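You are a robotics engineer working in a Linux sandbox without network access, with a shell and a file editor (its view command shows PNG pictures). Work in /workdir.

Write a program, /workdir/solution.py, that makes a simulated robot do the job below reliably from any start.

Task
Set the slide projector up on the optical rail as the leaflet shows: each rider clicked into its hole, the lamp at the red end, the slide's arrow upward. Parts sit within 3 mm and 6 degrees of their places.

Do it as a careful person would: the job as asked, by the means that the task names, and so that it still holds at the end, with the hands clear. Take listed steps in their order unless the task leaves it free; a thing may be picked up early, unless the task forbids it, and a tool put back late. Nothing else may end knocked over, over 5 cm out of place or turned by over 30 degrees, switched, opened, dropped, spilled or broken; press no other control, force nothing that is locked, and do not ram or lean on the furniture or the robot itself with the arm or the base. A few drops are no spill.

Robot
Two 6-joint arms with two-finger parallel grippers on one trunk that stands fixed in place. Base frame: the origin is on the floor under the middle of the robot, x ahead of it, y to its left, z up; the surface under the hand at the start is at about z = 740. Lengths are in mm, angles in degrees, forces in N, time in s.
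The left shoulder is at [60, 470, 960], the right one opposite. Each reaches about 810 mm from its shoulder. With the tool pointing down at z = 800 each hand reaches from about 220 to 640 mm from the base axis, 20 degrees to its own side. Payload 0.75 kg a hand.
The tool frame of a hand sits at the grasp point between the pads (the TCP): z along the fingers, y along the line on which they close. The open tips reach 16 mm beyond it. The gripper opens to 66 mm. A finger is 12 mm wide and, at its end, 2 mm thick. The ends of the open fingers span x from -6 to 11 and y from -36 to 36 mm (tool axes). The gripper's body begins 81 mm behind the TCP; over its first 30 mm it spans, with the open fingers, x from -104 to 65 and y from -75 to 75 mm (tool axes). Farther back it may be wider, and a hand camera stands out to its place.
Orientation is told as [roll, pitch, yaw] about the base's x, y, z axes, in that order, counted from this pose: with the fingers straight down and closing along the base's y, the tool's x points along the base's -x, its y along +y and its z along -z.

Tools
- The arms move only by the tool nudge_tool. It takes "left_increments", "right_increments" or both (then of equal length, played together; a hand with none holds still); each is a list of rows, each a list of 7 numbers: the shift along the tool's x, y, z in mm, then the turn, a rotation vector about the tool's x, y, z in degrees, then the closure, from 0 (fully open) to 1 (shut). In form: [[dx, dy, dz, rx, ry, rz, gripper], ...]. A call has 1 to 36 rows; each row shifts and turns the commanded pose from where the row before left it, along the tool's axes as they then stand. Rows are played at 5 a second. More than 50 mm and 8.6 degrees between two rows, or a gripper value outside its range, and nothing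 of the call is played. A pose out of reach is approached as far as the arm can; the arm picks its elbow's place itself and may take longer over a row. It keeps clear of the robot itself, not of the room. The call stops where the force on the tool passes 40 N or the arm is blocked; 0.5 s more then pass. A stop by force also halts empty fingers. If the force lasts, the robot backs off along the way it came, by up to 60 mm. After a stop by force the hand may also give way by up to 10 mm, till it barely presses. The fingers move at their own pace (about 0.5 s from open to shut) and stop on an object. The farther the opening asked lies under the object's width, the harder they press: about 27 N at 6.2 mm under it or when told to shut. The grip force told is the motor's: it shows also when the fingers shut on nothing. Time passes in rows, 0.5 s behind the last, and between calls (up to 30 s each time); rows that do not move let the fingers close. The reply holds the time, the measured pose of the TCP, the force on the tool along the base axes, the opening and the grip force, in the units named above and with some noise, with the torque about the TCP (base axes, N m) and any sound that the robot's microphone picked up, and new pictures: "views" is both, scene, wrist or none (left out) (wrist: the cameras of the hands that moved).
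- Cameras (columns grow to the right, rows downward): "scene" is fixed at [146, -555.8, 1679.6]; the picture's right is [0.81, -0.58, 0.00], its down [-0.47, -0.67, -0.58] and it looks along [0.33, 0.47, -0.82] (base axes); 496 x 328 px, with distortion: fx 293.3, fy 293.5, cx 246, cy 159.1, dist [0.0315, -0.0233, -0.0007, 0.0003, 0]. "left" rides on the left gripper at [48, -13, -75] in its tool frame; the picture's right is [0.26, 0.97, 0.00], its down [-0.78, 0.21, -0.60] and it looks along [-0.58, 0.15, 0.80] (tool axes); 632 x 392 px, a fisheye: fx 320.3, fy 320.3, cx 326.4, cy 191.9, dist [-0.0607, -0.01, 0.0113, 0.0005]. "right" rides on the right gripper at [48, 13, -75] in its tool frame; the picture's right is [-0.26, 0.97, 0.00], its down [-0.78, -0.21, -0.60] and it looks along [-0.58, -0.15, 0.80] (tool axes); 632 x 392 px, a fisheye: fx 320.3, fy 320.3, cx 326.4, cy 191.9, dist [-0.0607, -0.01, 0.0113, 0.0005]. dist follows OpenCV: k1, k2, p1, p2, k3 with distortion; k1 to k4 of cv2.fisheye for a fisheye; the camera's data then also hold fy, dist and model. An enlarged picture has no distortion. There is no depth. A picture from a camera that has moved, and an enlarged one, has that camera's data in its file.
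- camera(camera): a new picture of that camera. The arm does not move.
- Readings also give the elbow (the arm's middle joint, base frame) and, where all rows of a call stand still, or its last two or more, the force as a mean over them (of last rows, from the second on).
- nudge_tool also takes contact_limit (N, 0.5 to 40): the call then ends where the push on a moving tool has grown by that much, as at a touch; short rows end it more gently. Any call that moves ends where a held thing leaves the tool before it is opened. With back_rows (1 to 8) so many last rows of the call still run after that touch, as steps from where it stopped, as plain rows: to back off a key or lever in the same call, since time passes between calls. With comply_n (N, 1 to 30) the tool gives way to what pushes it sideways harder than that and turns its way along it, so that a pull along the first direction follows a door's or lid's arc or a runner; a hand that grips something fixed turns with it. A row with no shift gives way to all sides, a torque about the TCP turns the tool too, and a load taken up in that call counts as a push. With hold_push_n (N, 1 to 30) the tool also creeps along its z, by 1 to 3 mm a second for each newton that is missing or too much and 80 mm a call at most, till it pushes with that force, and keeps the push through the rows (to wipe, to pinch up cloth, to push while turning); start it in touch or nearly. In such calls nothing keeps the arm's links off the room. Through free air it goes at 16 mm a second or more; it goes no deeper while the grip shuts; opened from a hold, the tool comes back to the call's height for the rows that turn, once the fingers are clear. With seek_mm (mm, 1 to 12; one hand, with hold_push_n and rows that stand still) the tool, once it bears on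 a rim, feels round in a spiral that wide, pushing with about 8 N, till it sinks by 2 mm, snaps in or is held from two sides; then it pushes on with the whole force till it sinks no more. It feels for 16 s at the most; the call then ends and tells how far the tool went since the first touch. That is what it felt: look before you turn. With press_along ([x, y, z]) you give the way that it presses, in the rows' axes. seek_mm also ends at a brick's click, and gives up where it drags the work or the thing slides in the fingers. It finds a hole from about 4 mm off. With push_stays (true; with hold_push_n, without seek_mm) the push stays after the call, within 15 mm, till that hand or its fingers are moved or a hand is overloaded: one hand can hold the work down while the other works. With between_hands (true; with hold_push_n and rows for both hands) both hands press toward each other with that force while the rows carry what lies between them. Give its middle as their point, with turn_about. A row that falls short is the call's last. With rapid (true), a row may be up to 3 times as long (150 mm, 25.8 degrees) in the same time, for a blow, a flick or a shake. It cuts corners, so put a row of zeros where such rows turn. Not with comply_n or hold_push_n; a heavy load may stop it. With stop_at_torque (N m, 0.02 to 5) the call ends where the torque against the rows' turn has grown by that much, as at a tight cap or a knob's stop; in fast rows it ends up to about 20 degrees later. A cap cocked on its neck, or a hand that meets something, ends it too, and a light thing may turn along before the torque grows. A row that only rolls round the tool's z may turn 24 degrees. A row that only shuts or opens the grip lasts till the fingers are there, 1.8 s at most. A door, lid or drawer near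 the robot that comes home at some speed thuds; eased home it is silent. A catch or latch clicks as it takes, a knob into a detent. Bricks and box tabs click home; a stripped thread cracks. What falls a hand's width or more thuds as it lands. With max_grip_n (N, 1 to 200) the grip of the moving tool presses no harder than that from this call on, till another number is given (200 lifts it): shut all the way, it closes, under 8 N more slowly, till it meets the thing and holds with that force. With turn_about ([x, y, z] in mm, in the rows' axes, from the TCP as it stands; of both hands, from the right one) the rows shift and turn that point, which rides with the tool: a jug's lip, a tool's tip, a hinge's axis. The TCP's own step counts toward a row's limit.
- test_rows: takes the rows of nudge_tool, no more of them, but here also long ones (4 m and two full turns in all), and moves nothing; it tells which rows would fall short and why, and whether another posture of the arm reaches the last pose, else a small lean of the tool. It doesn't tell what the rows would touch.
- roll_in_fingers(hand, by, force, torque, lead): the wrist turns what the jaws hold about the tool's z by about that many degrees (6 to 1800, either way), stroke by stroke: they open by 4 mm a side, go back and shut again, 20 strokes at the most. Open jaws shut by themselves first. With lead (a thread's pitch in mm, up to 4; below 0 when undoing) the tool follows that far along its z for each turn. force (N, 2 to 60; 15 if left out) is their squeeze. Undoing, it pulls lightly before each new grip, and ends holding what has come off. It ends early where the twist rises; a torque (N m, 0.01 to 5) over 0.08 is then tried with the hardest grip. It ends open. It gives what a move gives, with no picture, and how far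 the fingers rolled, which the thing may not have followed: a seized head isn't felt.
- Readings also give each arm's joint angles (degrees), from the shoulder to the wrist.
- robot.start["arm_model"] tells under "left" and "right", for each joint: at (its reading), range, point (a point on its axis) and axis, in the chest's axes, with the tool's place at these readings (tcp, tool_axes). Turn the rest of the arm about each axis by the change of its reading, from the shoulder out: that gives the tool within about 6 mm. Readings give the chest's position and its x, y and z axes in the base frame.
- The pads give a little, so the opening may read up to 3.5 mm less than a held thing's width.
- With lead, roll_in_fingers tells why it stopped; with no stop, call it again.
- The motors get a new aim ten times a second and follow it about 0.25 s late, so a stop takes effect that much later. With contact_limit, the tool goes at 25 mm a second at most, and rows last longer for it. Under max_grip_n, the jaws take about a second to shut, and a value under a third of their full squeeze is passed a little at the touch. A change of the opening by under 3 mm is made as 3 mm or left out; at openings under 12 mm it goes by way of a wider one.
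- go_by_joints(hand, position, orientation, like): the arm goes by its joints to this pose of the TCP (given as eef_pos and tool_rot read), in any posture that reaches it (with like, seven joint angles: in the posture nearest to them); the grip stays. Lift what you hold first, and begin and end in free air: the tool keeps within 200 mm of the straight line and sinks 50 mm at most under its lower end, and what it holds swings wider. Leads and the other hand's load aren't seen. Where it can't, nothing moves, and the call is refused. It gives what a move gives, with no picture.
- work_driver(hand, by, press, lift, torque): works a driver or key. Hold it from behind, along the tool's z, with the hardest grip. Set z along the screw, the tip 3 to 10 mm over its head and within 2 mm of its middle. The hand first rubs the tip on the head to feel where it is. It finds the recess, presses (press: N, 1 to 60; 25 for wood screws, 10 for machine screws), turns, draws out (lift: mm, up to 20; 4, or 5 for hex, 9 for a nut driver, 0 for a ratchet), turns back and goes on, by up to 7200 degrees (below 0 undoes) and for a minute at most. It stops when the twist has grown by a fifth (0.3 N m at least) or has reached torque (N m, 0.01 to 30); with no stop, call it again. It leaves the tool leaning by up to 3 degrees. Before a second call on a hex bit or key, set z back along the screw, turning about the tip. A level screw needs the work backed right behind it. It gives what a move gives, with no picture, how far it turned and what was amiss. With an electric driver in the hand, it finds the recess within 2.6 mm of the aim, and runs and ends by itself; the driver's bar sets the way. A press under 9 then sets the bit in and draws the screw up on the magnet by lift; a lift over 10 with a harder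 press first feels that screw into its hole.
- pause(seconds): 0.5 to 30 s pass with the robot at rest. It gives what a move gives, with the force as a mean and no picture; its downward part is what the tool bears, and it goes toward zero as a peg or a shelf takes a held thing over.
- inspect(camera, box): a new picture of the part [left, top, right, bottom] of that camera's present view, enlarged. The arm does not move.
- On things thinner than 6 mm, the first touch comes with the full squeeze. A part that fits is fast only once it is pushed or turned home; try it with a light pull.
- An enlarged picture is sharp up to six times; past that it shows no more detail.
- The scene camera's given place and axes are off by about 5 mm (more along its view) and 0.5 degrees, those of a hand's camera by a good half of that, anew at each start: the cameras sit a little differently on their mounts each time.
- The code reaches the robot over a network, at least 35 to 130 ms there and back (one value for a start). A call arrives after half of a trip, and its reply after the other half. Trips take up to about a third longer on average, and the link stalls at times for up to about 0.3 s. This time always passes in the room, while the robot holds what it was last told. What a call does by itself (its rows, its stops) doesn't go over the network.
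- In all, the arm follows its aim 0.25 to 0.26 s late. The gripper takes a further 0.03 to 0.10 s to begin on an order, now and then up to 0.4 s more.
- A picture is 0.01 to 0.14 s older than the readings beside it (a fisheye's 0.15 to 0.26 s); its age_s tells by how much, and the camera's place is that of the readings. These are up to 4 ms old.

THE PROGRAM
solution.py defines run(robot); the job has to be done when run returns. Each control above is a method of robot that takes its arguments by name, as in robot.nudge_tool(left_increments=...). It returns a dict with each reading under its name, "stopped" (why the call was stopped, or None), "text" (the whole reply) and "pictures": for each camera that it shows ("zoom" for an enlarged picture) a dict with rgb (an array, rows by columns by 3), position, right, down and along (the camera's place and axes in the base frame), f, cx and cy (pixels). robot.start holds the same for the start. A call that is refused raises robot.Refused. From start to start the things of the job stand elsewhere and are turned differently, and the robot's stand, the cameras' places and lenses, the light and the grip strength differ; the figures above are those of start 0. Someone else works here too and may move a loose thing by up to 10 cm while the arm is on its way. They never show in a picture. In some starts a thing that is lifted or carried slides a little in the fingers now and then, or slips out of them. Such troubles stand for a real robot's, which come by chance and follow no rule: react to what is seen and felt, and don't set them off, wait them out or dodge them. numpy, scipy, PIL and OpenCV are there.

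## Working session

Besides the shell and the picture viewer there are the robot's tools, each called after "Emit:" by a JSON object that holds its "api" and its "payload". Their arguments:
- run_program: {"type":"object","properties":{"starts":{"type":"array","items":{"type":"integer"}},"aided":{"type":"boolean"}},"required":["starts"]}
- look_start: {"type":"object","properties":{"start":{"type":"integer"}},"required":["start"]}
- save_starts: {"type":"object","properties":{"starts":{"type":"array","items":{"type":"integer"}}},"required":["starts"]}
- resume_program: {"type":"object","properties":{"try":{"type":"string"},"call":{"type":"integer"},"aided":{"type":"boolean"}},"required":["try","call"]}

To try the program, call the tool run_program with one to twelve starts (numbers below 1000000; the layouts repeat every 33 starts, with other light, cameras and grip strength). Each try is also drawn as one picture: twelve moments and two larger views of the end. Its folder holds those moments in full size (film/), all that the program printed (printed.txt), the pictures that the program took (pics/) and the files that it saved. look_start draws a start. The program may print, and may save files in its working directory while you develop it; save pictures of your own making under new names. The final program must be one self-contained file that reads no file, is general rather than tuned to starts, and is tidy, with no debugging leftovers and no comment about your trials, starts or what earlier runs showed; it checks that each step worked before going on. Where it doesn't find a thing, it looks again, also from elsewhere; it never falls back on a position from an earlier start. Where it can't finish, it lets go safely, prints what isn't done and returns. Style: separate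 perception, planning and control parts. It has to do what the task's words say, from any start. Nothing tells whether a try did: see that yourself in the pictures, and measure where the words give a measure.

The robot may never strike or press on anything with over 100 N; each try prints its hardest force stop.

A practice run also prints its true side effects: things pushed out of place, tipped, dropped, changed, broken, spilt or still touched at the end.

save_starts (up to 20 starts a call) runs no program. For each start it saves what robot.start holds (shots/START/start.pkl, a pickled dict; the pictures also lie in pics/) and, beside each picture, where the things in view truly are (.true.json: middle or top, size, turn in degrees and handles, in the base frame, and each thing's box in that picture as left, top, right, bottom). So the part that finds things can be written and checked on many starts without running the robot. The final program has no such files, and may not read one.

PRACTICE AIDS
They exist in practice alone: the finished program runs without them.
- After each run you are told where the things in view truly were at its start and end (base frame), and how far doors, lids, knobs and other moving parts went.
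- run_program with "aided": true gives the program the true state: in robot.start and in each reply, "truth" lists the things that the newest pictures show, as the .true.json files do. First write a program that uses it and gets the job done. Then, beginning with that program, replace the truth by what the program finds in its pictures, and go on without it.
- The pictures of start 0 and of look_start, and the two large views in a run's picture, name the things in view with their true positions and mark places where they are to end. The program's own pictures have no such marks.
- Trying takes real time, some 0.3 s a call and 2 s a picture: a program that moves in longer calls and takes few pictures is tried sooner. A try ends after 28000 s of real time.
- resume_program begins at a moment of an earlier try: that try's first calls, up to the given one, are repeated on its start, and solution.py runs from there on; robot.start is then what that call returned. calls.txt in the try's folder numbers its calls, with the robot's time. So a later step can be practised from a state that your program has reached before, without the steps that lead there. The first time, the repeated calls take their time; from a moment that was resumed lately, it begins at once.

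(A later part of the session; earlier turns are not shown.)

Emit:
{"api": "run_program", "payload": {"starts": [99,100,103,104,108,112]}}

```text
start 99: the program ran to its end; ended at 1414 s after 694 calls; force stops 0; side effects: none; picture: runs/023_start99/film.png
truly, at the start (base frame, mm): optical rail middle [425.0, -17.0, 757.0], turned -151.0 degrees; green lamp house middle [452.0, 409.0, 776.0], turned 137.0 degrees; black mount holder middle [584.0, 272.0, 787.0], turned -85.0 degrees; black mount holder middle [578.0, 346.0, 787.0], turned -85.0 degrees; black mount holder middle [572.0, -329.0, 787.0], turned -92.0 degrees; white screen middle [552.0, -484.0, 805.0], turned -92.0 degrees; yellow filter middle [571.0, 426.0, 774.0], turned -85.0 degrees; blue condenser lens middle [377.0, -477.0, 774.0], turned -92.0 degrees; orange arrow slide middle [380.0, -397.0, 774.0], turned -92.0 degrees; red projection lens middle [530.0, -403.0, 774.0], turned -92.0 degrees; grey rider middle [407.0, 201.0, 763.0], turned -172.0 degrees; grey rider middle [546.0, 208.0, 763.0], turned 41.0 degrees; grey rider middle [402.0, 266.0, 768.0], turned -153.0 degrees; grey rider middle [378.0, -188.0, 759.0], turned -62.0 degrees; grey rider middle [505.0, -295.0, 768.0], turned -161.0 degrees; left optics parts board middle [478.0, 338.0, 753.0], turned -85.0 degrees
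truly, at the end (base frame, mm): optical rail middle [360.0, -91.0, 757.0], turned -92.0 degrees; green lamp house middle [394.0, 155.0, 767.0], turned 95.0 degrees; black mount holder middle [360.0, -74.0, 818.0], turned -92.0 degrees; black mount holder middle [362.0, -23.0, 818.0], turned -93.0 degrees; black mount holder middle [359.0, -137.0, 818.0], turned -91.0 degrees; white screen middle [356.0, -235.0, 836.0], turned -90.0 degrees; yellow filter middle [396.0, 134.0, 747.0], turned 17.0 degrees; blue condenser lens middle [362.0, -24.0, 847.0], turned -93.0 degrees; orange arrow slide middle [377.0, -398.0, 774.0], turned -92.0 degrees; red projection lens middle [527.0, -404.0, 774.0], turned -92.0 degrees; grey rider middle [362.0, -22.0, 781.0], turned -93.0 degrees; grey rider middle [360.0, -74.0, 781.0], turned -92.0 degrees; grey rider middle [364.0, 43.0, 781.0], turned -92.0 degrees; grey rider middle [359.0, -137.0, 781.0], turned -92.0 degrees; grey rider middle [356.0, -235.0, 781.0], turned -92.0 degrees; left optics parts board middle [478.0, 340.0, 753.0], turned -86.0 degrees
.12, 0.35, 0.5]
[ 693 1397s r1685]     match #693 assembly sup 0.54 n 844  [-0.  -0.4 -0.1 -0.3  0.4  8.5]
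[ 693 1397s r1686]     match #693 assembly sup 0.54 n 844  [-0.1 -0.3 -0.1 -0.2  0.4  0.5]
[ 693 1397s r1687]     match #693 assembly sup 0.54 n 844  [-0.1 -0.3 -0.1 -0.2  0.5 -7.5]
[ 693 1397s r1689]     match #693 assembly sup 0.39 n 205  [-15.1   2.4   0.8   0.1   3.5   1.6]
[ 693 1397s r1690]     match #693 assembly sup 0.31 n 261  [  1.6  12.9 -10.4   1.5  -1.2   1.9]
[ 693 1397s r1692]     match #693 assembly sup 0.24 n 955  [ 44.8 -17.9 -23.4  -3.8  -2.2   4.4]
[ 693 1397s r1693]     match #693 assembly sup 0.24 n 842  [ -5.4   1.1 -12.2   1.3  -0.3   8. ]
[ 693 1397s r1695]     match #693 assembly sup 0.40 n 890  [25.8 -2.8 -2.7  0.7 -2.   0.1]
[ 693 1397s r1696]     match #693 assembly sup 0.54 n 844  [-0.   1.5 -0.1 -0.2  0.4 -0.9]
[ 693 1397s r1696] TROUBLE the rail was not found
Trying again: the rail was not found.
~^^^^^^^^^^^^^^^^^
  File "solution.py", line 2049, in persist
    self.recover()
    ~~~~~~~~~~~~^^
  File "solution.py", line 2074, in recover
    self.scout.relocate_rail()
    ~~~~~~~~~~~~~~~~~~~~~~~~^^
  File "solution.py", line 1765, in relocate_rail
    self.go_to_see(arm, scene.rail.middle, bearing, 5, 360)
    ~~~~~~~~~~~~~~^^^^^^^^^^^^^^^^^^^^^^^^^^^^^^^^^^^^^^^^^
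  File "solution.py", line 1671, in go_to_see
    self.mover.move(arm, viewpoint(arm, obstacles, target, bearing, tilt, distance))
    ~~~~~~~~~~~~~~~^^^^^^^^^^^^^^^^^^^^^^^^^^^^^^^^^^^^^^^^^^^^^^^^^^^^^^^^^^^^^^^^^
  File "solution.py", line 1630, in move
    self.fly(arm, frame, opening)
    ~~~~~~~~^^^^^^^^^^^^^^^^^^^^^
  File "solution.py", line 1648, in fly
    arm.travel(frames, rest=1)
    ~~~~~~~~~~^^^^^^^^^^^^^^^^
  File "solution.py", line 2170, in w
    r = f(*a, **k)
  File "solution.py", line 1566, in travel
    self.play(self.rows_through(aims, pace), rest)
    ~~~~~~~~~^^^^^^^^^^^^^^^^^^^^^^^^^^^^^^^^^^^^^
  File "solution.py", line 1542, in play
    reply = self.link.call("nudge_tool", **{f"{self.name}_increments": rows[first:first + 36]})
  File "solution.py", line 2171, in w
    if after: after(r, *a, **k)
              ~~~~~^^^^^^^^^^^^
  File "solution.py", line 2180, in _call
    if _tm.time() - _S['t0'] > 2100 or _S.get('troubles', 0) > 14: raise SystemExit('WATCHDOG')
                                                                   ^^^^^^^^^^^^^^^^^^^^^^^^^^^^
SystemExit: WATCHDOG









































troubles 15

start 100: the program ran to its end; ended at 1377 s after 930 calls; force stops 0; side effects: none; picture: runs/023_start100/film.png
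truly, at the start (base frame, mm): optical rail middle [422.0, 2.0, 757.0], turned 164.0 degrees; green lamp house middle [309.0, 575.0, 768.0], turned 0.0 degrees; black mount holder middle [538.0, 267.0, 787.0], turned -90.0 degrees; black mount holder middle [538.0, 342.0, 787.0], turned -90.0 degrees; black mount holder middle [553.0, -249.0, 787.0], turned -90.0 degrees; white screen middle [539.0, -404.0, 805.0], turned -90.0 degrees; yellow filter middle [538.0, 422.0, 774.0], turned -90.0 degrees; blue condenser lens middle [364.0, -405.0, 774.0], turned -90.0 degrees; orange arrow slide middle [363.0, -325.0, 774.0], turned -90.0 degrees; red projection lens middle [513.0, -324.0, 774.0], turned -90.0 degrees; grey rider middle [280.0, 189.0, 759.0], turned 12.0 degrees; grey rider middle [483.0, 223.0, 768.0], turned -115.0 degrees; grey rider middle [371.0, 280.0, 768.0], turned -113.0 degrees; grey rider middle [277.0, -139.0, 759.0], turned -159.0 degrees; grey rider middle [402.0, -173.0, 759.0], turned 64.0 degrees; left optics parts board middle [438.0, 341.0, 753.0], turned -90.0 degrees
truly, at the end (base frame, mm): optical rail middle [357.0, -37.0, 757.0], turned -90.0 degrees; green lamp house middle [358.0, 97.0, 826.0], turned -91.0 degrees; black mount holder middle [357.0, -20.0, 818.0], turned -91.0 degrees; black mount holder middle [357.0, 32.0, 818.0], turned -90.0 degrees; black mount holder middle [357.0, -83.0, 818.0], turned -90.0 degrees; white screen middle [356.0, -180.0, 836.0], turned -90.0 degrees; yellow filter middle [357.0, 77.0, 858.0], turned -91.0 degrees; blue condenser lens middle [357.0, 32.0, 847.0], turned -90.0 degrees; orange arrow slide middle [357.0, -19.0, 847.0], turned -91.0 degrees; red projection lens middle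 [356.0, -83.0, 847.0], turned -90.0 degrees; grey rider middle [357.0, -19.0, 781.0], turned 90.0 degrees; grey rider middle [358.0, 33.0, 781.0], turned -90.0 degrees; grey rider middle [358.0, 98.0, 781.0], turned -91.0 degrees; grey rider middle [357.0, -180.0, 781.0], turned -90.0 degrees; grey rider middle [357.0, -83.0, 781.0], turned 90.0 degrees; left optics parts board middle [435.0, 359.0, 753.0], turned -90.0 degrees
 -0.1] F [ 3.3 -2.6 -4.9]
[ 907 1347s r1603]       inch z798.1 [ 0.5 -0.2  4.6] F [ 1.9 -1.5 -1. ]
[ 908 1348s r1604]       inch z794.6 [ 2.4 -0.2  5.3] F [-2.1  1.6  2. ]
[ 908 1348s r1604]   offer MISS [ 2.4 -0.2 19.8] F [-2.1  1.6  2. ]
[ 909 1349s r1606]       inch z811.9 [ 1.   0.4 -2.2] F [-0.5  0.1 -5.1]
[ 910 1350s r1607]       inch z828.9 [0.1 0.8 0.8] F [ 0.3 -0.2 -5.4]
[ 911 1352s r1609]       travel [-4.8  2.4 -0.7] 0.5 slack [0.15, 0.68, 0.48]
[ 912 1352s r1610]     match #912 lamp sup 0.88 n 55 col 0.91 [-0. -0. -0. -0.  0. -0.]
[ 912 1352s r1610]     match #912 assembly sup 0.84 n 45  [-0.1 -0.   0.3 -0.   0.1 -0.1]
[ 913 1353s r1612]       inch z810.8 [ 2.9 -0.3 -0.3] F [-4.5  1.3  0.8]
[ 914 1354s r1613]       inch z807.1 [ 0.7 -0.1  2.9] F [ 1.3 -1.  -3.7]
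[ 915 1355s r1614]       inch z805.2 [-0.7  0.3  0.6] F [ 1.1 -0.6  1.4]
[ 916 1356s r1615]       inch z804.1 [-2.   0.1 -1.4] F [-1.   0.4  1.6]
[ 917 1357s r1616]       inch z802.8 [ 2.7 -1.4  0.9] F [-3.3  1.5  1.4]
[ 918 1357s r1617]       inch z802.8 [ 0.6 -0.5 -0.3] F [ 0.8  1.1 -4.1]
[ 919 1358s r1618]       inch z802.7 [ 0.1 -0.1  0.9] F [ 0.8 -1.2 -4.4]
[ 920 1359s r1619]       inch z798.4 [ 0.5 -0.1  0.6] F [ 1.8 -1.6  2.9]
[ 921 1360s r1621]       inch z794.9 [-0.1 -0.5  0.2] F [-0.5 -2.8  1.7]
[ 921 1360s r1621]   offer IN [-0.1 -0.5 14.7] F [-0.5 -2.8  1.7]
[ 922 1361s r1623]       inch z787.0 [-0.2  0.1  1.1] F [-0.6  1.7  1.6]
[ 923 1362s r1625]       inch z780.1 [ 0.1 -0.2  0. ] F [-2.6  3.2  4.8]
[ 924 1363s r1627]       lean 8 [350.8  97.8 780. ] F [ 5.2 -4.8  3. ]
[ 925 1364s r1630]       lean 2 [350.6  98.1 780. ] F [ 4.7 -5.7 -3.4]
[ 925 1364s r1630]   home [-0.1  0.5 -0.4] F [ 4.7 -5.7 -3.4]
[ 926 1365s r1633]       fingers 66 -> 66.1
[ 927 1367s r1634]       travel [0.9 2.3 1.2] 0.4 slack [0.18, 0.74, 0.44]
[ 928 1367s r1637]     match #928 assembly sup 0.79 n 107  [-1.5  0.7 -1.   0.1  0.2 -0.1]
[ 928 1367s r1637]     match #928 assembly sup 0.85 n 68  [-0.1 -0.   0.1 -0.  -0.1 -0.5]
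[ 928 1367s r1637]     match #928 lamp sup 0.90 n 61 col 0.98 [-0.6 -0.4  0.5 -0.1 -0.2  0.7]
[ 928 1367s r1637] PUT lamp [351.   96.5 826.8] tilt 0 lamp at station 1 [-0.6 -0.4  0.5 -0.1 -0.2  0.7] 
[ 928 1367s r1637] SEATED lamp at station 1
[ 929 1375s r1642]       travel [-2.   4.6 -2.2] 1.0 slack [0.18, 0.74, 0.44]
[ 930 1377s r1643]       travel [-0.8  0.1 -3.1] 0.9 slack [0.09, 0.65, 0.32]
Not done: yellow filter at station 1








































troubles 4

start 103: the program ran to its end; ended at 847 s after 582 calls; force stops 0; side effects: none; picture: runs/023_start103/film.png
truly, at the start (base frame, mm): optical rail middle [428.0, -72.0, 757.0], turned 12.0 degrees; green lamp house middle [536.0, 461.0, 767.0], turned -13.0 degrees; black mount holder middle [553.0, 217.0, 787.0], turned -90.0 degrees; black mount holder middle [553.0, 292.0, 787.0], turned -90.0 degrees; black mount holder middle [585.0, -323.0, 787.0], turned -93.0 degrees; white screen middle [563.0, -477.0, 805.0], turned -93.0 degrees; yellow filter middle [553.0, 372.0, 774.0], turned -90.0 degrees; blue condenser lens middle [388.0, -469.0, 774.0], turned -93.0 degrees; orange arrow slide middle [392.0, -389.0, 774.0], turned -93.0 degrees; red projection lens middle [542.0, -396.0, 774.0], turned -93.0 degrees; grey rider middle [301.0, 157.0, 763.0], turned 112.0 degrees; grey rider middle [401.0, 175.0, 768.0], turned 115.0 degrees; grey rider middle [306.0, 271.0, 768.0], turned -54.0 degrees; grey rider middle [335.0, -334.0, 768.0], turned 39.0 degrees; grey rider middle [460.0, -277.0, 768.0], turned 57.0 degrees; left optics parts board middle [453.0, 292.0, 753.0], turned -90.0 degrees
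truly, at the end (base frame, mm): optical rail middle [419.0, -62.0, 757.0], turned -64.0 degrees; green lamp house middle [360.0, 60.0, 826.0], turned -65.0 degrees; black mount holder middle [388.0, 1.0, 818.0], turned -64.0 degrees; black mount holder middle [411.0, -46.0, 819.0], turned -65.0 degrees; black mount holder middle [439.0, -103.0, 818.0], turned -65.0 degrees; white screen middle [482.0, -192.0, 837.0], turned -64.0 degrees; yellow filter middle [368.0, 42.0, 848.0], turned -64.0 degrees; blue condenser lens middle [388.0, 1.0, 847.0], turned -64.0 degrees; orange arrow slide middle [410.0, -46.0, 848.0], turned -65.0 degrees; red projection lens middle [439.0, -103.0, 847.0], turned -65.0 degrees; grey rider middle [389.0, 1.0, 781.0], turned 116.0 degrees; grey rider middle [360.0, 60.0, 781.0], turned 115.0 degrees; grey rider middle [411.0, -46.0, 782.0], turned -65.0 degrees; grey rider middle [482.0, -191.0, 782.0], turned 116.0 degrees; grey rider middle [439.0, -103.0, 781.0], turned 116.0 degrees; right optics parts board middle [481.0, -393.0, 753.0], turned -93.0 degrees
#563 red lens sup 0.84 n 68 col 0.69 [-0.6  0.8  0.6  0.2 -0.3  0.1]
[ 563  816s r 950] plan red lens [ 547.6 -389.8  802.6] held 0.5 right pinch 1 slant 8 q [  6  37  79   9  65 -85] -> red lens at station 4  right pinch 1 slant 8 q [ 42  40  65   8  73 -77]
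[ 564  822s r 955]       travel [-1.1  2.6  0.8] 0.4 slack [0.13, 0.63, 0.52]
[ 565  822s r 956]     match #565 red lens sup 0.77 n 67 col 0.73 [-0.1 -0.1 -0.8  0.5  1.1  0.1]
[ 565  822s r 958]     match #565 assembly sup 0.66 n 444  [0.7 0.3 0.1 0.4 0.1 0.4]
[ 565  822s r 958]     match #565 assembly sup 0.71 n 130  [-0.  -0.  -0.1 -0.1  0.2 -0.1]
[ 566  825s r 960]       travel [-1.3 -1.1 -6.1] 0.9 slack [0.13, 0.63, 0.52]
[ 567  825s r 961]     match #567 red lens sup 0.65 n 68 col 0.71 [ 0.   0.1  0.7 -0.5 -0.8 -0.1]
[ 567  825s r 961]     match #567 assembly sup 0.85 n 113  [-0.4 -0.3  0.1 -0.2 -0.1  0.1]
[ 568  826s r 962]       inch z863.4 [1.1 0.2 3.4] F [3.5 4.3 1.8]
[ 569  827s r 963]       inch z860.9 [-0.7  0.2 -1. ] F [5.1 3.9 1.5]
[ 570  828s r 964]       inch z853.3 [-0.4  0.6  0.4] F [2.4 2.4 0.8]
[ 571  828s r 965]       inch z849.8 [ 0.7 -0.3  0.3] F [2.  2.3 2.6]
[ 571  828s r 965]   offer IN [ 0.7 -0.3 28.8] F [2.  2.3 2.6]
[ 572  829s r 966]       inch z842.2 [ 0.1 -0.2 -0.1] F [1.9 0.3 2.1]
[ 573  830s r 968]       inch z834.1 [-0.1  0.5  0.1] F [-1.1 -1.3  0.5]
[ 574  831s r 969]       inch z826.2 [0.2 0.8 0.4] F [-4.4 -2.7  0.5]
[ 575  832s r 971]       inch z820.3 [-0.5 -0.   0.4] F [5.6 4.  6.2]
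[ 576  833s r 973]       lean 8 [440.  -98.4 820.8] F [-2.4 -2.2  6.7]
[ 577  834s r 976]       lean 2 [440.  -98.2 820.8] F [-1.3  0.2  2.9]
[ 577  834s r 976]   home [-0.6  0.  -0.6] F [-1.3  0.2  2.9]
[ 578  835s r 978]       fingers 66 -> 65.8
[ 579  837s r 980]       travel [-0.3  0.7 -5.8] 0.5 slack [0.17, 0.57, 0.51]
[ 580  837s r 982]     match #580 assembly sup 0.57 n 395  [-0.1 -0.9  1.7 -0.3 -0.2  0.4]
[ 580  837s r 982]     match #580 assembly sup 0.80 n 83  [-0.2  0.1 -1.4  0.3  0.3 -1. ]
[ 580  837s r 982]     match #580 red lens sup 0.64 n 65 col 0.69 [ 0.   0.1 -0.3  0.3  0.1 -0.2]
[ 580  837s r 982] PUT red lens [440.5 -98.8 846. ] tilt 0 red lens at station 4 [ 0.   0.1 -0.3  0.3  0.1 -0.2] 
[ 580  837s r 982] SEATED red lens at station 4
[ 581  840s r 985]       travel [-1.7  1.5  1.3] 0.5 slack [0.18, 0.7, 0.43]
[ 582  847s r 988]       travel [-0.7  1.  -2.4] 1.0 slack [0.17, 0.57, 0.51]
The projector is set up.








































troubles 0

start 104: the program ran to its end; ended at 929 s after 594 calls; force stops 0; side effects: none; picture: runs/023_start104/film.png
truly, at the start (base frame, mm): optical rail middle [425.0, 5.0, 757.0], turned -91.0 degrees; green lamp house middle [357.0, 420.0, 784.0], turned -90.0 degrees; black mount holder middle [547.0, 374.0, 787.0], turned -97.0 degrees; black mount holder middle [553.0, -227.0, 787.0], turned -90.0 degrees; white screen middle [538.0, -382.0, 805.0], turned -90.0 degrees; yellow filter middle [557.0, 453.0, 774.0], turned -97.0 degrees; blue condenser lens middle [363.0, -382.0, 774.0], turned -90.0 degrees; orange arrow slide middle [363.0, -302.0, 774.0], turned -90.0 degrees; red projection lens middle [513.0, -302.0, 774.0], turned -90.0 degrees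; grey rider middle [302.0, 158.0, 759.0], turned -51.0 degrees; grey rider middle [383.0, 302.0, 768.0], turned -85.0 degrees; grey rider middle [309.0, 350.0, 768.0], turned -14.0 degrees; grey rider middle [289.0, -130.0, 759.0], turned 99.0 degrees; grey rider middle [454.0, -245.0, 768.0], turned -101.0 degrees; left optics parts board middle [448.0, 387.0, 753.0], turned -97.0 degrees; right optics parts board middle [453.0, -302.0, 753.0], turned -90.0 degrees
truly, at the end (base frame, mm): optical rail middle [431.0, -2.0, 757.0], turned -89.0 degrees; green lamp house middle [328.0, -5.0, 767.0], turned -19.0 degrees; black mount holder middle [432.0, 67.0, 819.0], turned -90.0 degrees; black mount holder middle [436.0, 16.0, 819.0], turned -89.0 degrees; black mount holder middle [270.0, -53.0, 766.0], turned -51.0 degrees; white screen middle [551.0, -381.0, 805.0], turned -85.0 degrees; yellow filter middle [556.0, 453.0, 774.0], turned -97.0 degrees; blue condenser lens middle [376.0, -394.0, 774.0], turned -85.0 degrees; orange arrow slide middle [371.0, -315.0, 774.0], turned -85.0 degrees; red projection lens middle [519.0, -302.0, 774.0], turned -85.0 degrees; grey rider middle [431.0, 67.0, 782.0], turned -90.0 degrees; grey rider middle [429.0, 132.0, 781.0], turned -89.0 degrees; grey rider middle [432.0, 15.0, 782.0], turned -89.0 degrees; grey rider middle [432.0, -48.0, 781.0], turned 92.0 degrees; grey rider middle [433.0, -146.0, 781.0], turned -90.0 degrees; left optics parts board middle [446.0, 387.0, 753.0], turned -97.0 degrees
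. ] 24.1 slack [0.13, 0.73, 0.34]
[ 576  900s r 976]   recognise #576 holder 0.56 [ 167.3 -232.6  768.2] tilt 119
[ 576  900s r 976]     match #576 holder sup 0.36 n 43 col 0.74 [-16.   -1.1  -0.7   1.1   2.3   0.1]
[ 576  900s r 976] plan screen [ 539.7 -373.   804.7]  0.0 right pinch 0 slant 15 q [13 27 97 -5 42 15] -> screen at station 5  right pinch 0 slant 15 q [ 46  28  89 -13  53  51]
[ 577  903s r 978]       travel [-162.6  -70.9  316.3] 35.2 slack [0.13, 0.73, 0.34]
[ 578  904s r 979]       fingers 20 -> 19.5
[ 579  905s r 980]       travel [-161.9  -71.   334.9] 35.3 slack [0.13, 0.73, 0.34]
[ 580  905s r 981]     match #580 screen sup 0.92 n 27 col 0.70 [ 1.6 -6.4  4.3  0.8  0.1  2.8]
[ 583  908s r 983]       travel [-181.8  -72.4  319. ] 30.1 slack [0.13, 0.73, 0.34]
[ 584  914s r 988]       inch z857.2 [-414.7 -107.4   98.1] F [ 3.7 -1.3  2.4]
[ 594  929s r 999]       inch z844.6 [  51.3 -203.   179.4] F [-3.3 -0.2  0.3]
 handler.pick(leg.hold)
    ~~~~~~~~~~~~^^^^^^^^^^
  File "solution.py", line 1819, in pick
    self.grip(hold)
    ~~~~~~~~~^^^^^^
  File "solution.py", line 2170, in w
    r = f(*a, **k)
  File "solution.py", line 1809, in grip
    arm.inch(PAD, apply(part.frame @ hold.grasp, PAD - back * EZ), (1, 1, 0.7))
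    ~~~~~~~~^^^^^^^^^^^^^^^^^^^^^^^^^^^^^^^^^^^^^^^^^^^^^^^^^^^^^^^^^^^^^^^^^^^
  File "solution.py", line 2170, in w
    r = f(*a, **k)
  File "solution.py", line 1590, in inch
    move = min((attempt(np.array(ways)) for ways in itertools.product((-1, 0, 1), repeat=3)), key=lambda a: a[0])[1]
           ~~~^^^^^^^^^^^^^^^^^^^^^^^^^^^^^^^^^^^^^^^^^^^^^^^^^^^^^^^^^^^^^^^^^^^^^^^^^^^^^^^^^^^^^^^^^^^^^^^^^^^
  File "solution.py", line 1590, in <genexpr>
    move = min((attempt(np.array(ways)) for ways in itertools.product((-1, 0, 1), repeat=3)), key=lambda a: a[0])[1]
                ~~~~~~~^^^^^^^^^^^^^^^^
  File "solution.py", line 1583, in attempt
    move = np.linalg.solve(response.T @ response + 1e-3 * np.eye(3), response.T @ missing)
    r = gufunc(a, b, signature=signature)
    raise LinAlgError("Singular matrix")
numpy.linalg.LinAlgError: Singular matrix









































troubles 8

start 108: the program ran to its end; ended at 963 s after 653 calls; force stops 0; side effects: none; picture: runs/023_start108/film.png
truly, at the start (base frame, mm): optical rail middle [465.0, -39.0, 757.0], turned -88.0 degrees; green lamp house middle [307.0, 558.0, 767.0], turned 132.0 degrees; black mount holder middle [553.0, 217.0, 787.0], turned -90.0 degrees; black mount holder middle [553.0, 292.0, 787.0], turned -90.0 degrees; black mount holder middle [553.0, -277.0, 787.0], turned -90.0 degrees; white screen middle [538.0, -432.0, 805.0], turned -90.0 degrees; yellow filter middle [553.0, 372.0, 774.0], turned -90.0 degrees; blue condenser lens middle [363.0, -432.0, 774.0], turned -90.0 degrees; orange arrow slide middle [363.0, -352.0, 774.0], turned -90.0 degrees; red projection lens middle [513.0, -352.0, 774.0], turned -90.0 degrees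; grey rider middle [319.0, 145.0, 763.0], turned 161.0 degrees; grey rider middle [475.0, 186.0, 768.0], turned 89.0 degrees; grey rider middle [400.0, 269.0, 768.0], turned -115.0 degrees; grey rider middle [298.0, -285.0, 768.0], turned -147.0 degrees; grey rider middle [474.0, -298.0, 768.0], turned 168.0 degrees; left optics parts board middle [453.0, 292.0, 753.0], turned -90.0 degrees
truly, at the end (base frame, mm): optical rail middle [352.0, -74.0, 757.0], turned -88.0 degrees; green lamp house middle [348.0, 59.0, 826.0], turned -89.0 degrees; black mount holder middle [350.0, -6.0, 819.0], turned -88.0 degrees; black mount holder middle [352.0, -58.0, 819.0], turned -88.0 degrees; black mount holder middle [353.0, -120.0, 818.0], turned -88.0 degrees; white screen middle [356.0, -218.0, 836.0], turned -88.0 degrees; yellow filter middle [349.0, 39.0, 847.0], turned -88.0 degrees; blue condenser lens middle [350.0, -7.0, 847.0], turned -88.0 degrees; orange arrow slide middle [352.0, -60.0, 848.0], turned -88.0 degrees; red projection lens middle [353.0, -120.0, 847.0], turned -88.0 degrees; grey rider middle [351.0, -57.0, 782.0], turned 91.0 degrees; grey rider middle [350.0, -5.0, 782.0], turned 92.0 degrees; grey rider middle [348.0, 60.0, 781.0], turned -89.0 degrees; grey rider middle [353.0, -120.0, 781.0], turned -88.0 degrees; grey rider middle [356.0, -218.0, 781.0], turned 91.0 degrees; right optics parts board middle [458.0, -351.0, 753.0], turned -90.0 degrees
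1083] plan red lens [ 518.  -357.4  800.1] held 0.3 right pinch 1 slant 8 q [ 10  34  87  10  61 -84] -> red lens at station 4  right pinch 1 slant 8 q [ 47  24  93   7  58 -48]
[ 634  941s r1088]       travel [ 0.4  0.2 -1.1] 0.7 slack [0.18, 0.7, 0.39]
[ 635  941s r1089]     match #635 red lens sup 0.74 n 68 col 0.74 [-0.   0.2 -0.7 -0.1 -0.4  0.2]
[ 635  941s r1090]     match #635 assembly sup 0.63 n 467  [ 0.3 -0.3 -2.5  0.3  0.2 -0.3]
[ 635  941s r1090]     match #635 assembly sup 0.72 n 130  [ 0.1  0.   2.2  0.  -0.4  0.6]
[ 636  944s r1092]       travel [ 0.3 -0.4  1.9] 0.6 slack [0.18, 0.7, 0.39]
[ 637  944s r1093]     match #637 red lens sup 0.71 n 68 col 0.72 [ 0.  -0.2  0.6  0.1  0.2 -0.2]
[ 637  944s r1093]     match #637 assembly sup 0.92 n 122  [-0.2 -0.2  0.1 -0.1  0.   0.3]
[ 638  945s r1094]       inch z867.0 [-0.1  0.1 -0.4] F [1.3 2.2 1.8]
[ 639  946s r1095]       inch z862.4 [-0.2 -0.2  0.6] F [1.6 1.  2.1]
[ 640  946s r1096]       inch z860.1 [ 0.  -0.4 -1.8] F [-2.  -2.3  1.7]
[ 641  947s r1097]       inch z852.7 [-0.8 -1.5 -1.4] F [0.3 1.2 1.6]
[ 642  948s r1098]       inch z849.2 [0.1 1.6 0.1] F [-3.4 -4.5 -1.3]
[ 642  948s r1098]   offer IN [ 0.1  1.6 28.6] F [-3.4 -4.5 -1.3]
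[ 643  949s r1100]       inch z841.3 [-0.9 -0.5  0.7] F [2.  1.9 2.1]
[ 644  950s r1102]       inch z834.0 [ 0.2 -0.6 -0.8] F [-2.2 -3.1  1.3]
[ 645  950s r1103]       inch z825.2 [0.  0.2 0.4] F [1.4 0.9 2.2]
[ 646  951s r1104]       inch z819.7 [-0.1 -0.1  0.6] F [-0.5 -0.5  2.4]
[ 647  952s r1107]       lean 8 [ 356.2 -122.2  820.3] F [1.1 0.7 3.5]
[ 648  953s r1108]       lean 2 [ 355.8 -123.1  821.1] F [0.8 0.5 0. ]
[ 648  953s r1108]   home [-0.9 -1.6  0.4] F [0.8 0.5 0. ]
[ 649  954s r1110]       fingers 66 -> 65.9
[ 650  956s r1111]       travel [ 0.3 -0.5  0.5] 0.4 slack [0.17, 0.7, 0.37]
[ 651  956s r1114]     match #651 assembly sup 0.65 n 388  [ 0.5 -0.5 -3.3  0.4  1.   0.3]
[ 651  956s r1114]     match #651 assembly sup 0.78 n 87  [-0.1 -0.   3.4 -0.2 -0.5  0.1]
[ 651  956s r1115]     match #651 red lens sup 0.63 n 65 col 0.73 [ 0.4 -0.2  0.   0.  -0.3  0.1]
[ 651  956s r1115] PUT red lens [ 357.2 -120.6  845.9] tilt 0 red lens at station 4 [ 0.4 -0.2  0.   0.  -0.3  0.1] 
[ 651  956s r1115] SEATED red lens at station 4
[ 652  959s r1117]       travel [ 1.2 -2.7 -2.1] 1.0 slack [0.19, 0.43, 0.48]
[ 653  963s r1119]       travel [ 2.   0.5 -1.5] 1.2 slack [0.17, 0.7, 0.37]
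The projector is set up.








































troubles 4

start 112: the program ran to its end; ended at 839 s after 459 calls; force stops 0; side effects: optics rider2 is still touched; picture: runs/023_start112/film.png
truly, at the start (base frame, mm): optical rail middle [433.0, -127.0, 757.0], turned 141.0 degrees; green lamp house middle [334.0, 321.0, 795.0], turned -114.0 degrees; black mount holder middle [529.0, 147.0, 787.0], turned -88.0 degrees; black mount holder middle [527.0, 222.0, 787.0], turned -88.0 degrees; black mount holder middle [576.0, -421.0, 787.0], turned -91.0 degrees; white screen middle [558.0, -576.0, 805.0], turned -91.0 degrees; yellow filter middle [525.0, 302.0, 774.0], turned -88.0 degrees; blue condenser lens middle [383.0, -572.0, 774.0], turned -91.0 degrees; orange arrow slide middle [384.0, -492.0, 774.0], turned -91.0 degrees; red projection lens middle [534.0, -495.0, 774.0], turned -91.0 degrees; grey rider middle [306.0, 99.0, 765.0], turned -179.0 degrees; grey rider middle [432.0, 101.0, 765.0], turned 3.0 degrees; grey rider middle [352.0, 223.0, 768.0], turned -126.0 degrees; grey rider middle [341.0, -358.0, 763.0], turned 8.0 degrees; grey rider middle [452.0, -374.0, 768.0], turned -124.0 degrees; left optics parts board middle [427.0, 219.0, 753.0], turned -88.0 degrees
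truly, at the end (base frame, mm): optical rail middle [269.0, -89.0, 760.0], turned -61.0 degrees; green lamp house middle [334.0, 321.0, 795.0], turned -114.0 degrees; black mount holder middle [529.0, 147.0, 787.0], turned -88.0 degrees; black mount holder middle [527.0, 222.0, 787.0], turned -88.0 degrees; black mount holder middle [576.0, -421.0, 787.0], turned -91.0 degrees; white screen middle [558.0, -576.0, 805.0], turned -91.0 degrees; yellow filter middle [525.0, 302.0, 774.0], turned -88.0 degrees; blue condenser lens middle [383.0, -572.0, 774.0], turned -91.0 degrees; orange arrow slide middle [384.0, -492.0, 774.0], turned -91.0 degrees; red projection lens middle [534.0, -495.0, 774.0], turned -91.0 degrees; grey rider middle [251.0, -76.0, 779.0], turned -61.0 degrees; grey rider middle [227.0, -31.0, 771.0], turned -61.0 degrees; grey rider middle [195.0, 26.0, 761.0], turned -62.0 degrees; grey rider middle [326.0, -215.0, 808.0], turned 119.0 degrees; grey rider middle [280.0, -131.0, 792.0], turned -61.0 degrees; blue t-shirt middle [457.0, 615.0, 784.0], its own corners (two of the hem, then the upper outer ends) [[526.0, 627.0, 741.0], [316.0, 623.0, 749.0], [404.0, 677.0, 741.0], [442.0, 666.0, 741.0]], the middle of its top edge [387.0, 688.0, 741.0], 14% lying open
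[0.17, 0.78, 0.53]
[ 458  832s r1130]     match #458 assembly sup 0.19 n 421  [-0.3 -0.4  0.7 -0.2 -0.6 -0.3]
[ 458  832s r1130]     match #458 assembly sup 0.20 n 476  [-0.5 -3.   5.6  0.3  0.6  0.9]
[ 458  832s r1130]     match #458 assembly sup 0.23 n 545  [-20.2 -39.5 -14.9  -4.3   1.1   5.4]
[ 458  832s r1131]     match #458 assembly sup 0.54 n 51  [-22.1   4.8  11.6   1.4   1.1   2.6]
[ 458  832s r1132]     match #458 assembly sup 0.44 n 144  [15.5 -4.4 12.  -0.1 -2.8  3.5]
[ 458  832s r1132]     match #458 assembly sup 0.45 n 78  [ 12.1 -38.9 -33.9  -6.1  -1.    2.8]
[ 458  832s r1132]     match #458 assembly sup 0.45 n 129  [11.9  4.3 -7.   1.9 -4.5 -2.7]
[ 458  832s r1133]     match #458 assembly sup 0.52 n 57  [-24.2 -29.   17.8  -4.2   2.9  -0.1]
[ 458  832s r1133]     match #458 assembly sup 0.41 n 128  [14.2 39.1  4.4  6.4 -4.1  0.5]
[ 458  832s r1133] TROUBLE the rail was not found
Trying again: the rail was not found.
~^^^^^^^^^^^^^^^^^
  File "solution.py", line 2049, in persist
    self.recover()
    ~~~~~~~~~~~~^^
  File "solution.py", line 2074, in recover
    self.scout.relocate_rail()
    ~~~~~~~~~~~~~~~~~~~~~~~~^^
  File "solution.py", line 1765, in relocate_rail
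    self.go_to_see(arm, scene.rail.middle, bearing, 5, 360)
    ~~~~~~~~~~~~~~^^^^^^^^^^^^^^^^^^^^^^^^^^^^^^^^^^^^^^^^^
  File "solution.py", line 1671, in go_to_see
    self.mover.move(arm, viewpoint(arm, obstacles, target, bearing, tilt, distance))
    ~~~~~~~~~~~~~~~^^^^^^^^^^^^^^^^^^^^^^^^^^^^^^^^^^^^^^^^^^^^^^^^^^^^^^^^^^^^^^^^^
  File "solution.py", line 1630, in move
    self.fly(arm, frame, opening)
    ~~~~~~~~^^^^^^^^^^^^^^^^^^^^^
  File "solution.py", line 1648, in fly
    arm.travel(frames, rest=1)
    ~~~~~~~~~~^^^^^^^^^^^^^^^^
  File "solution.py", line 2170, in w
    r = f(*a, **k)
  File "solution.py", line 1566, in travel
    self.play(self.rows_through(aims, pace), rest)
    ~~~~~~~~~^^^^^^^^^^^^^^^^^^^^^^^^^^^^^^^^^^^^^
  File "solution.py", line 1542, in play
    reply = self.link.call("nudge_tool", **{f"{self.name}_increments": rows[first:first + 36]})
  File "solution.py", line 2171, in w
    if after: after(r, *a, **k)
              ~~~~~^^^^^^^^^^^^
  File "solution.py", line 2180, in _call
    if _tm.time() - _S['t0'] > 2100 or _S.get('troubles', 0) > 14: raise SystemExit('WATCHDOG')
                                                                   ^^^^^^^^^^^^^^^^^^^^^^^^^^^^
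SystemExit: WATCHDOG









































troubles 15
```

```bash
cd /workdir && wc -l src/*.py dev/hooks.py && ls runs | tail -20
```

```text
   102 src/00_head.py
    70 src/05_kin.py
   117 src/10_shape.py
    83 src/12_kit.py
    39 src/15_gripper.py
   228 src/20_picture.py
   125 src/25_eye.py
   132 src/30_ground.py
   128 src/35_find.py
   126 src/40_scene.py
   193 src/50_plan.py
    91 src/55_haul.py
   154 src/60_arm.py
   157 src/70_scout.py
   251 src/80_hand.py
   132 src/90_job.py
    71 dev/hooks.py
  2199 total
018_start5
019_start5
020_start2
020_start23
021_start34
021_start35
021_start36
021_start45
021_start46
021_start50
021_start56
021_start58
021_start63
022_start5
023_start100
023_start103
023_start104
023_start108
023_start112
023_start99
```

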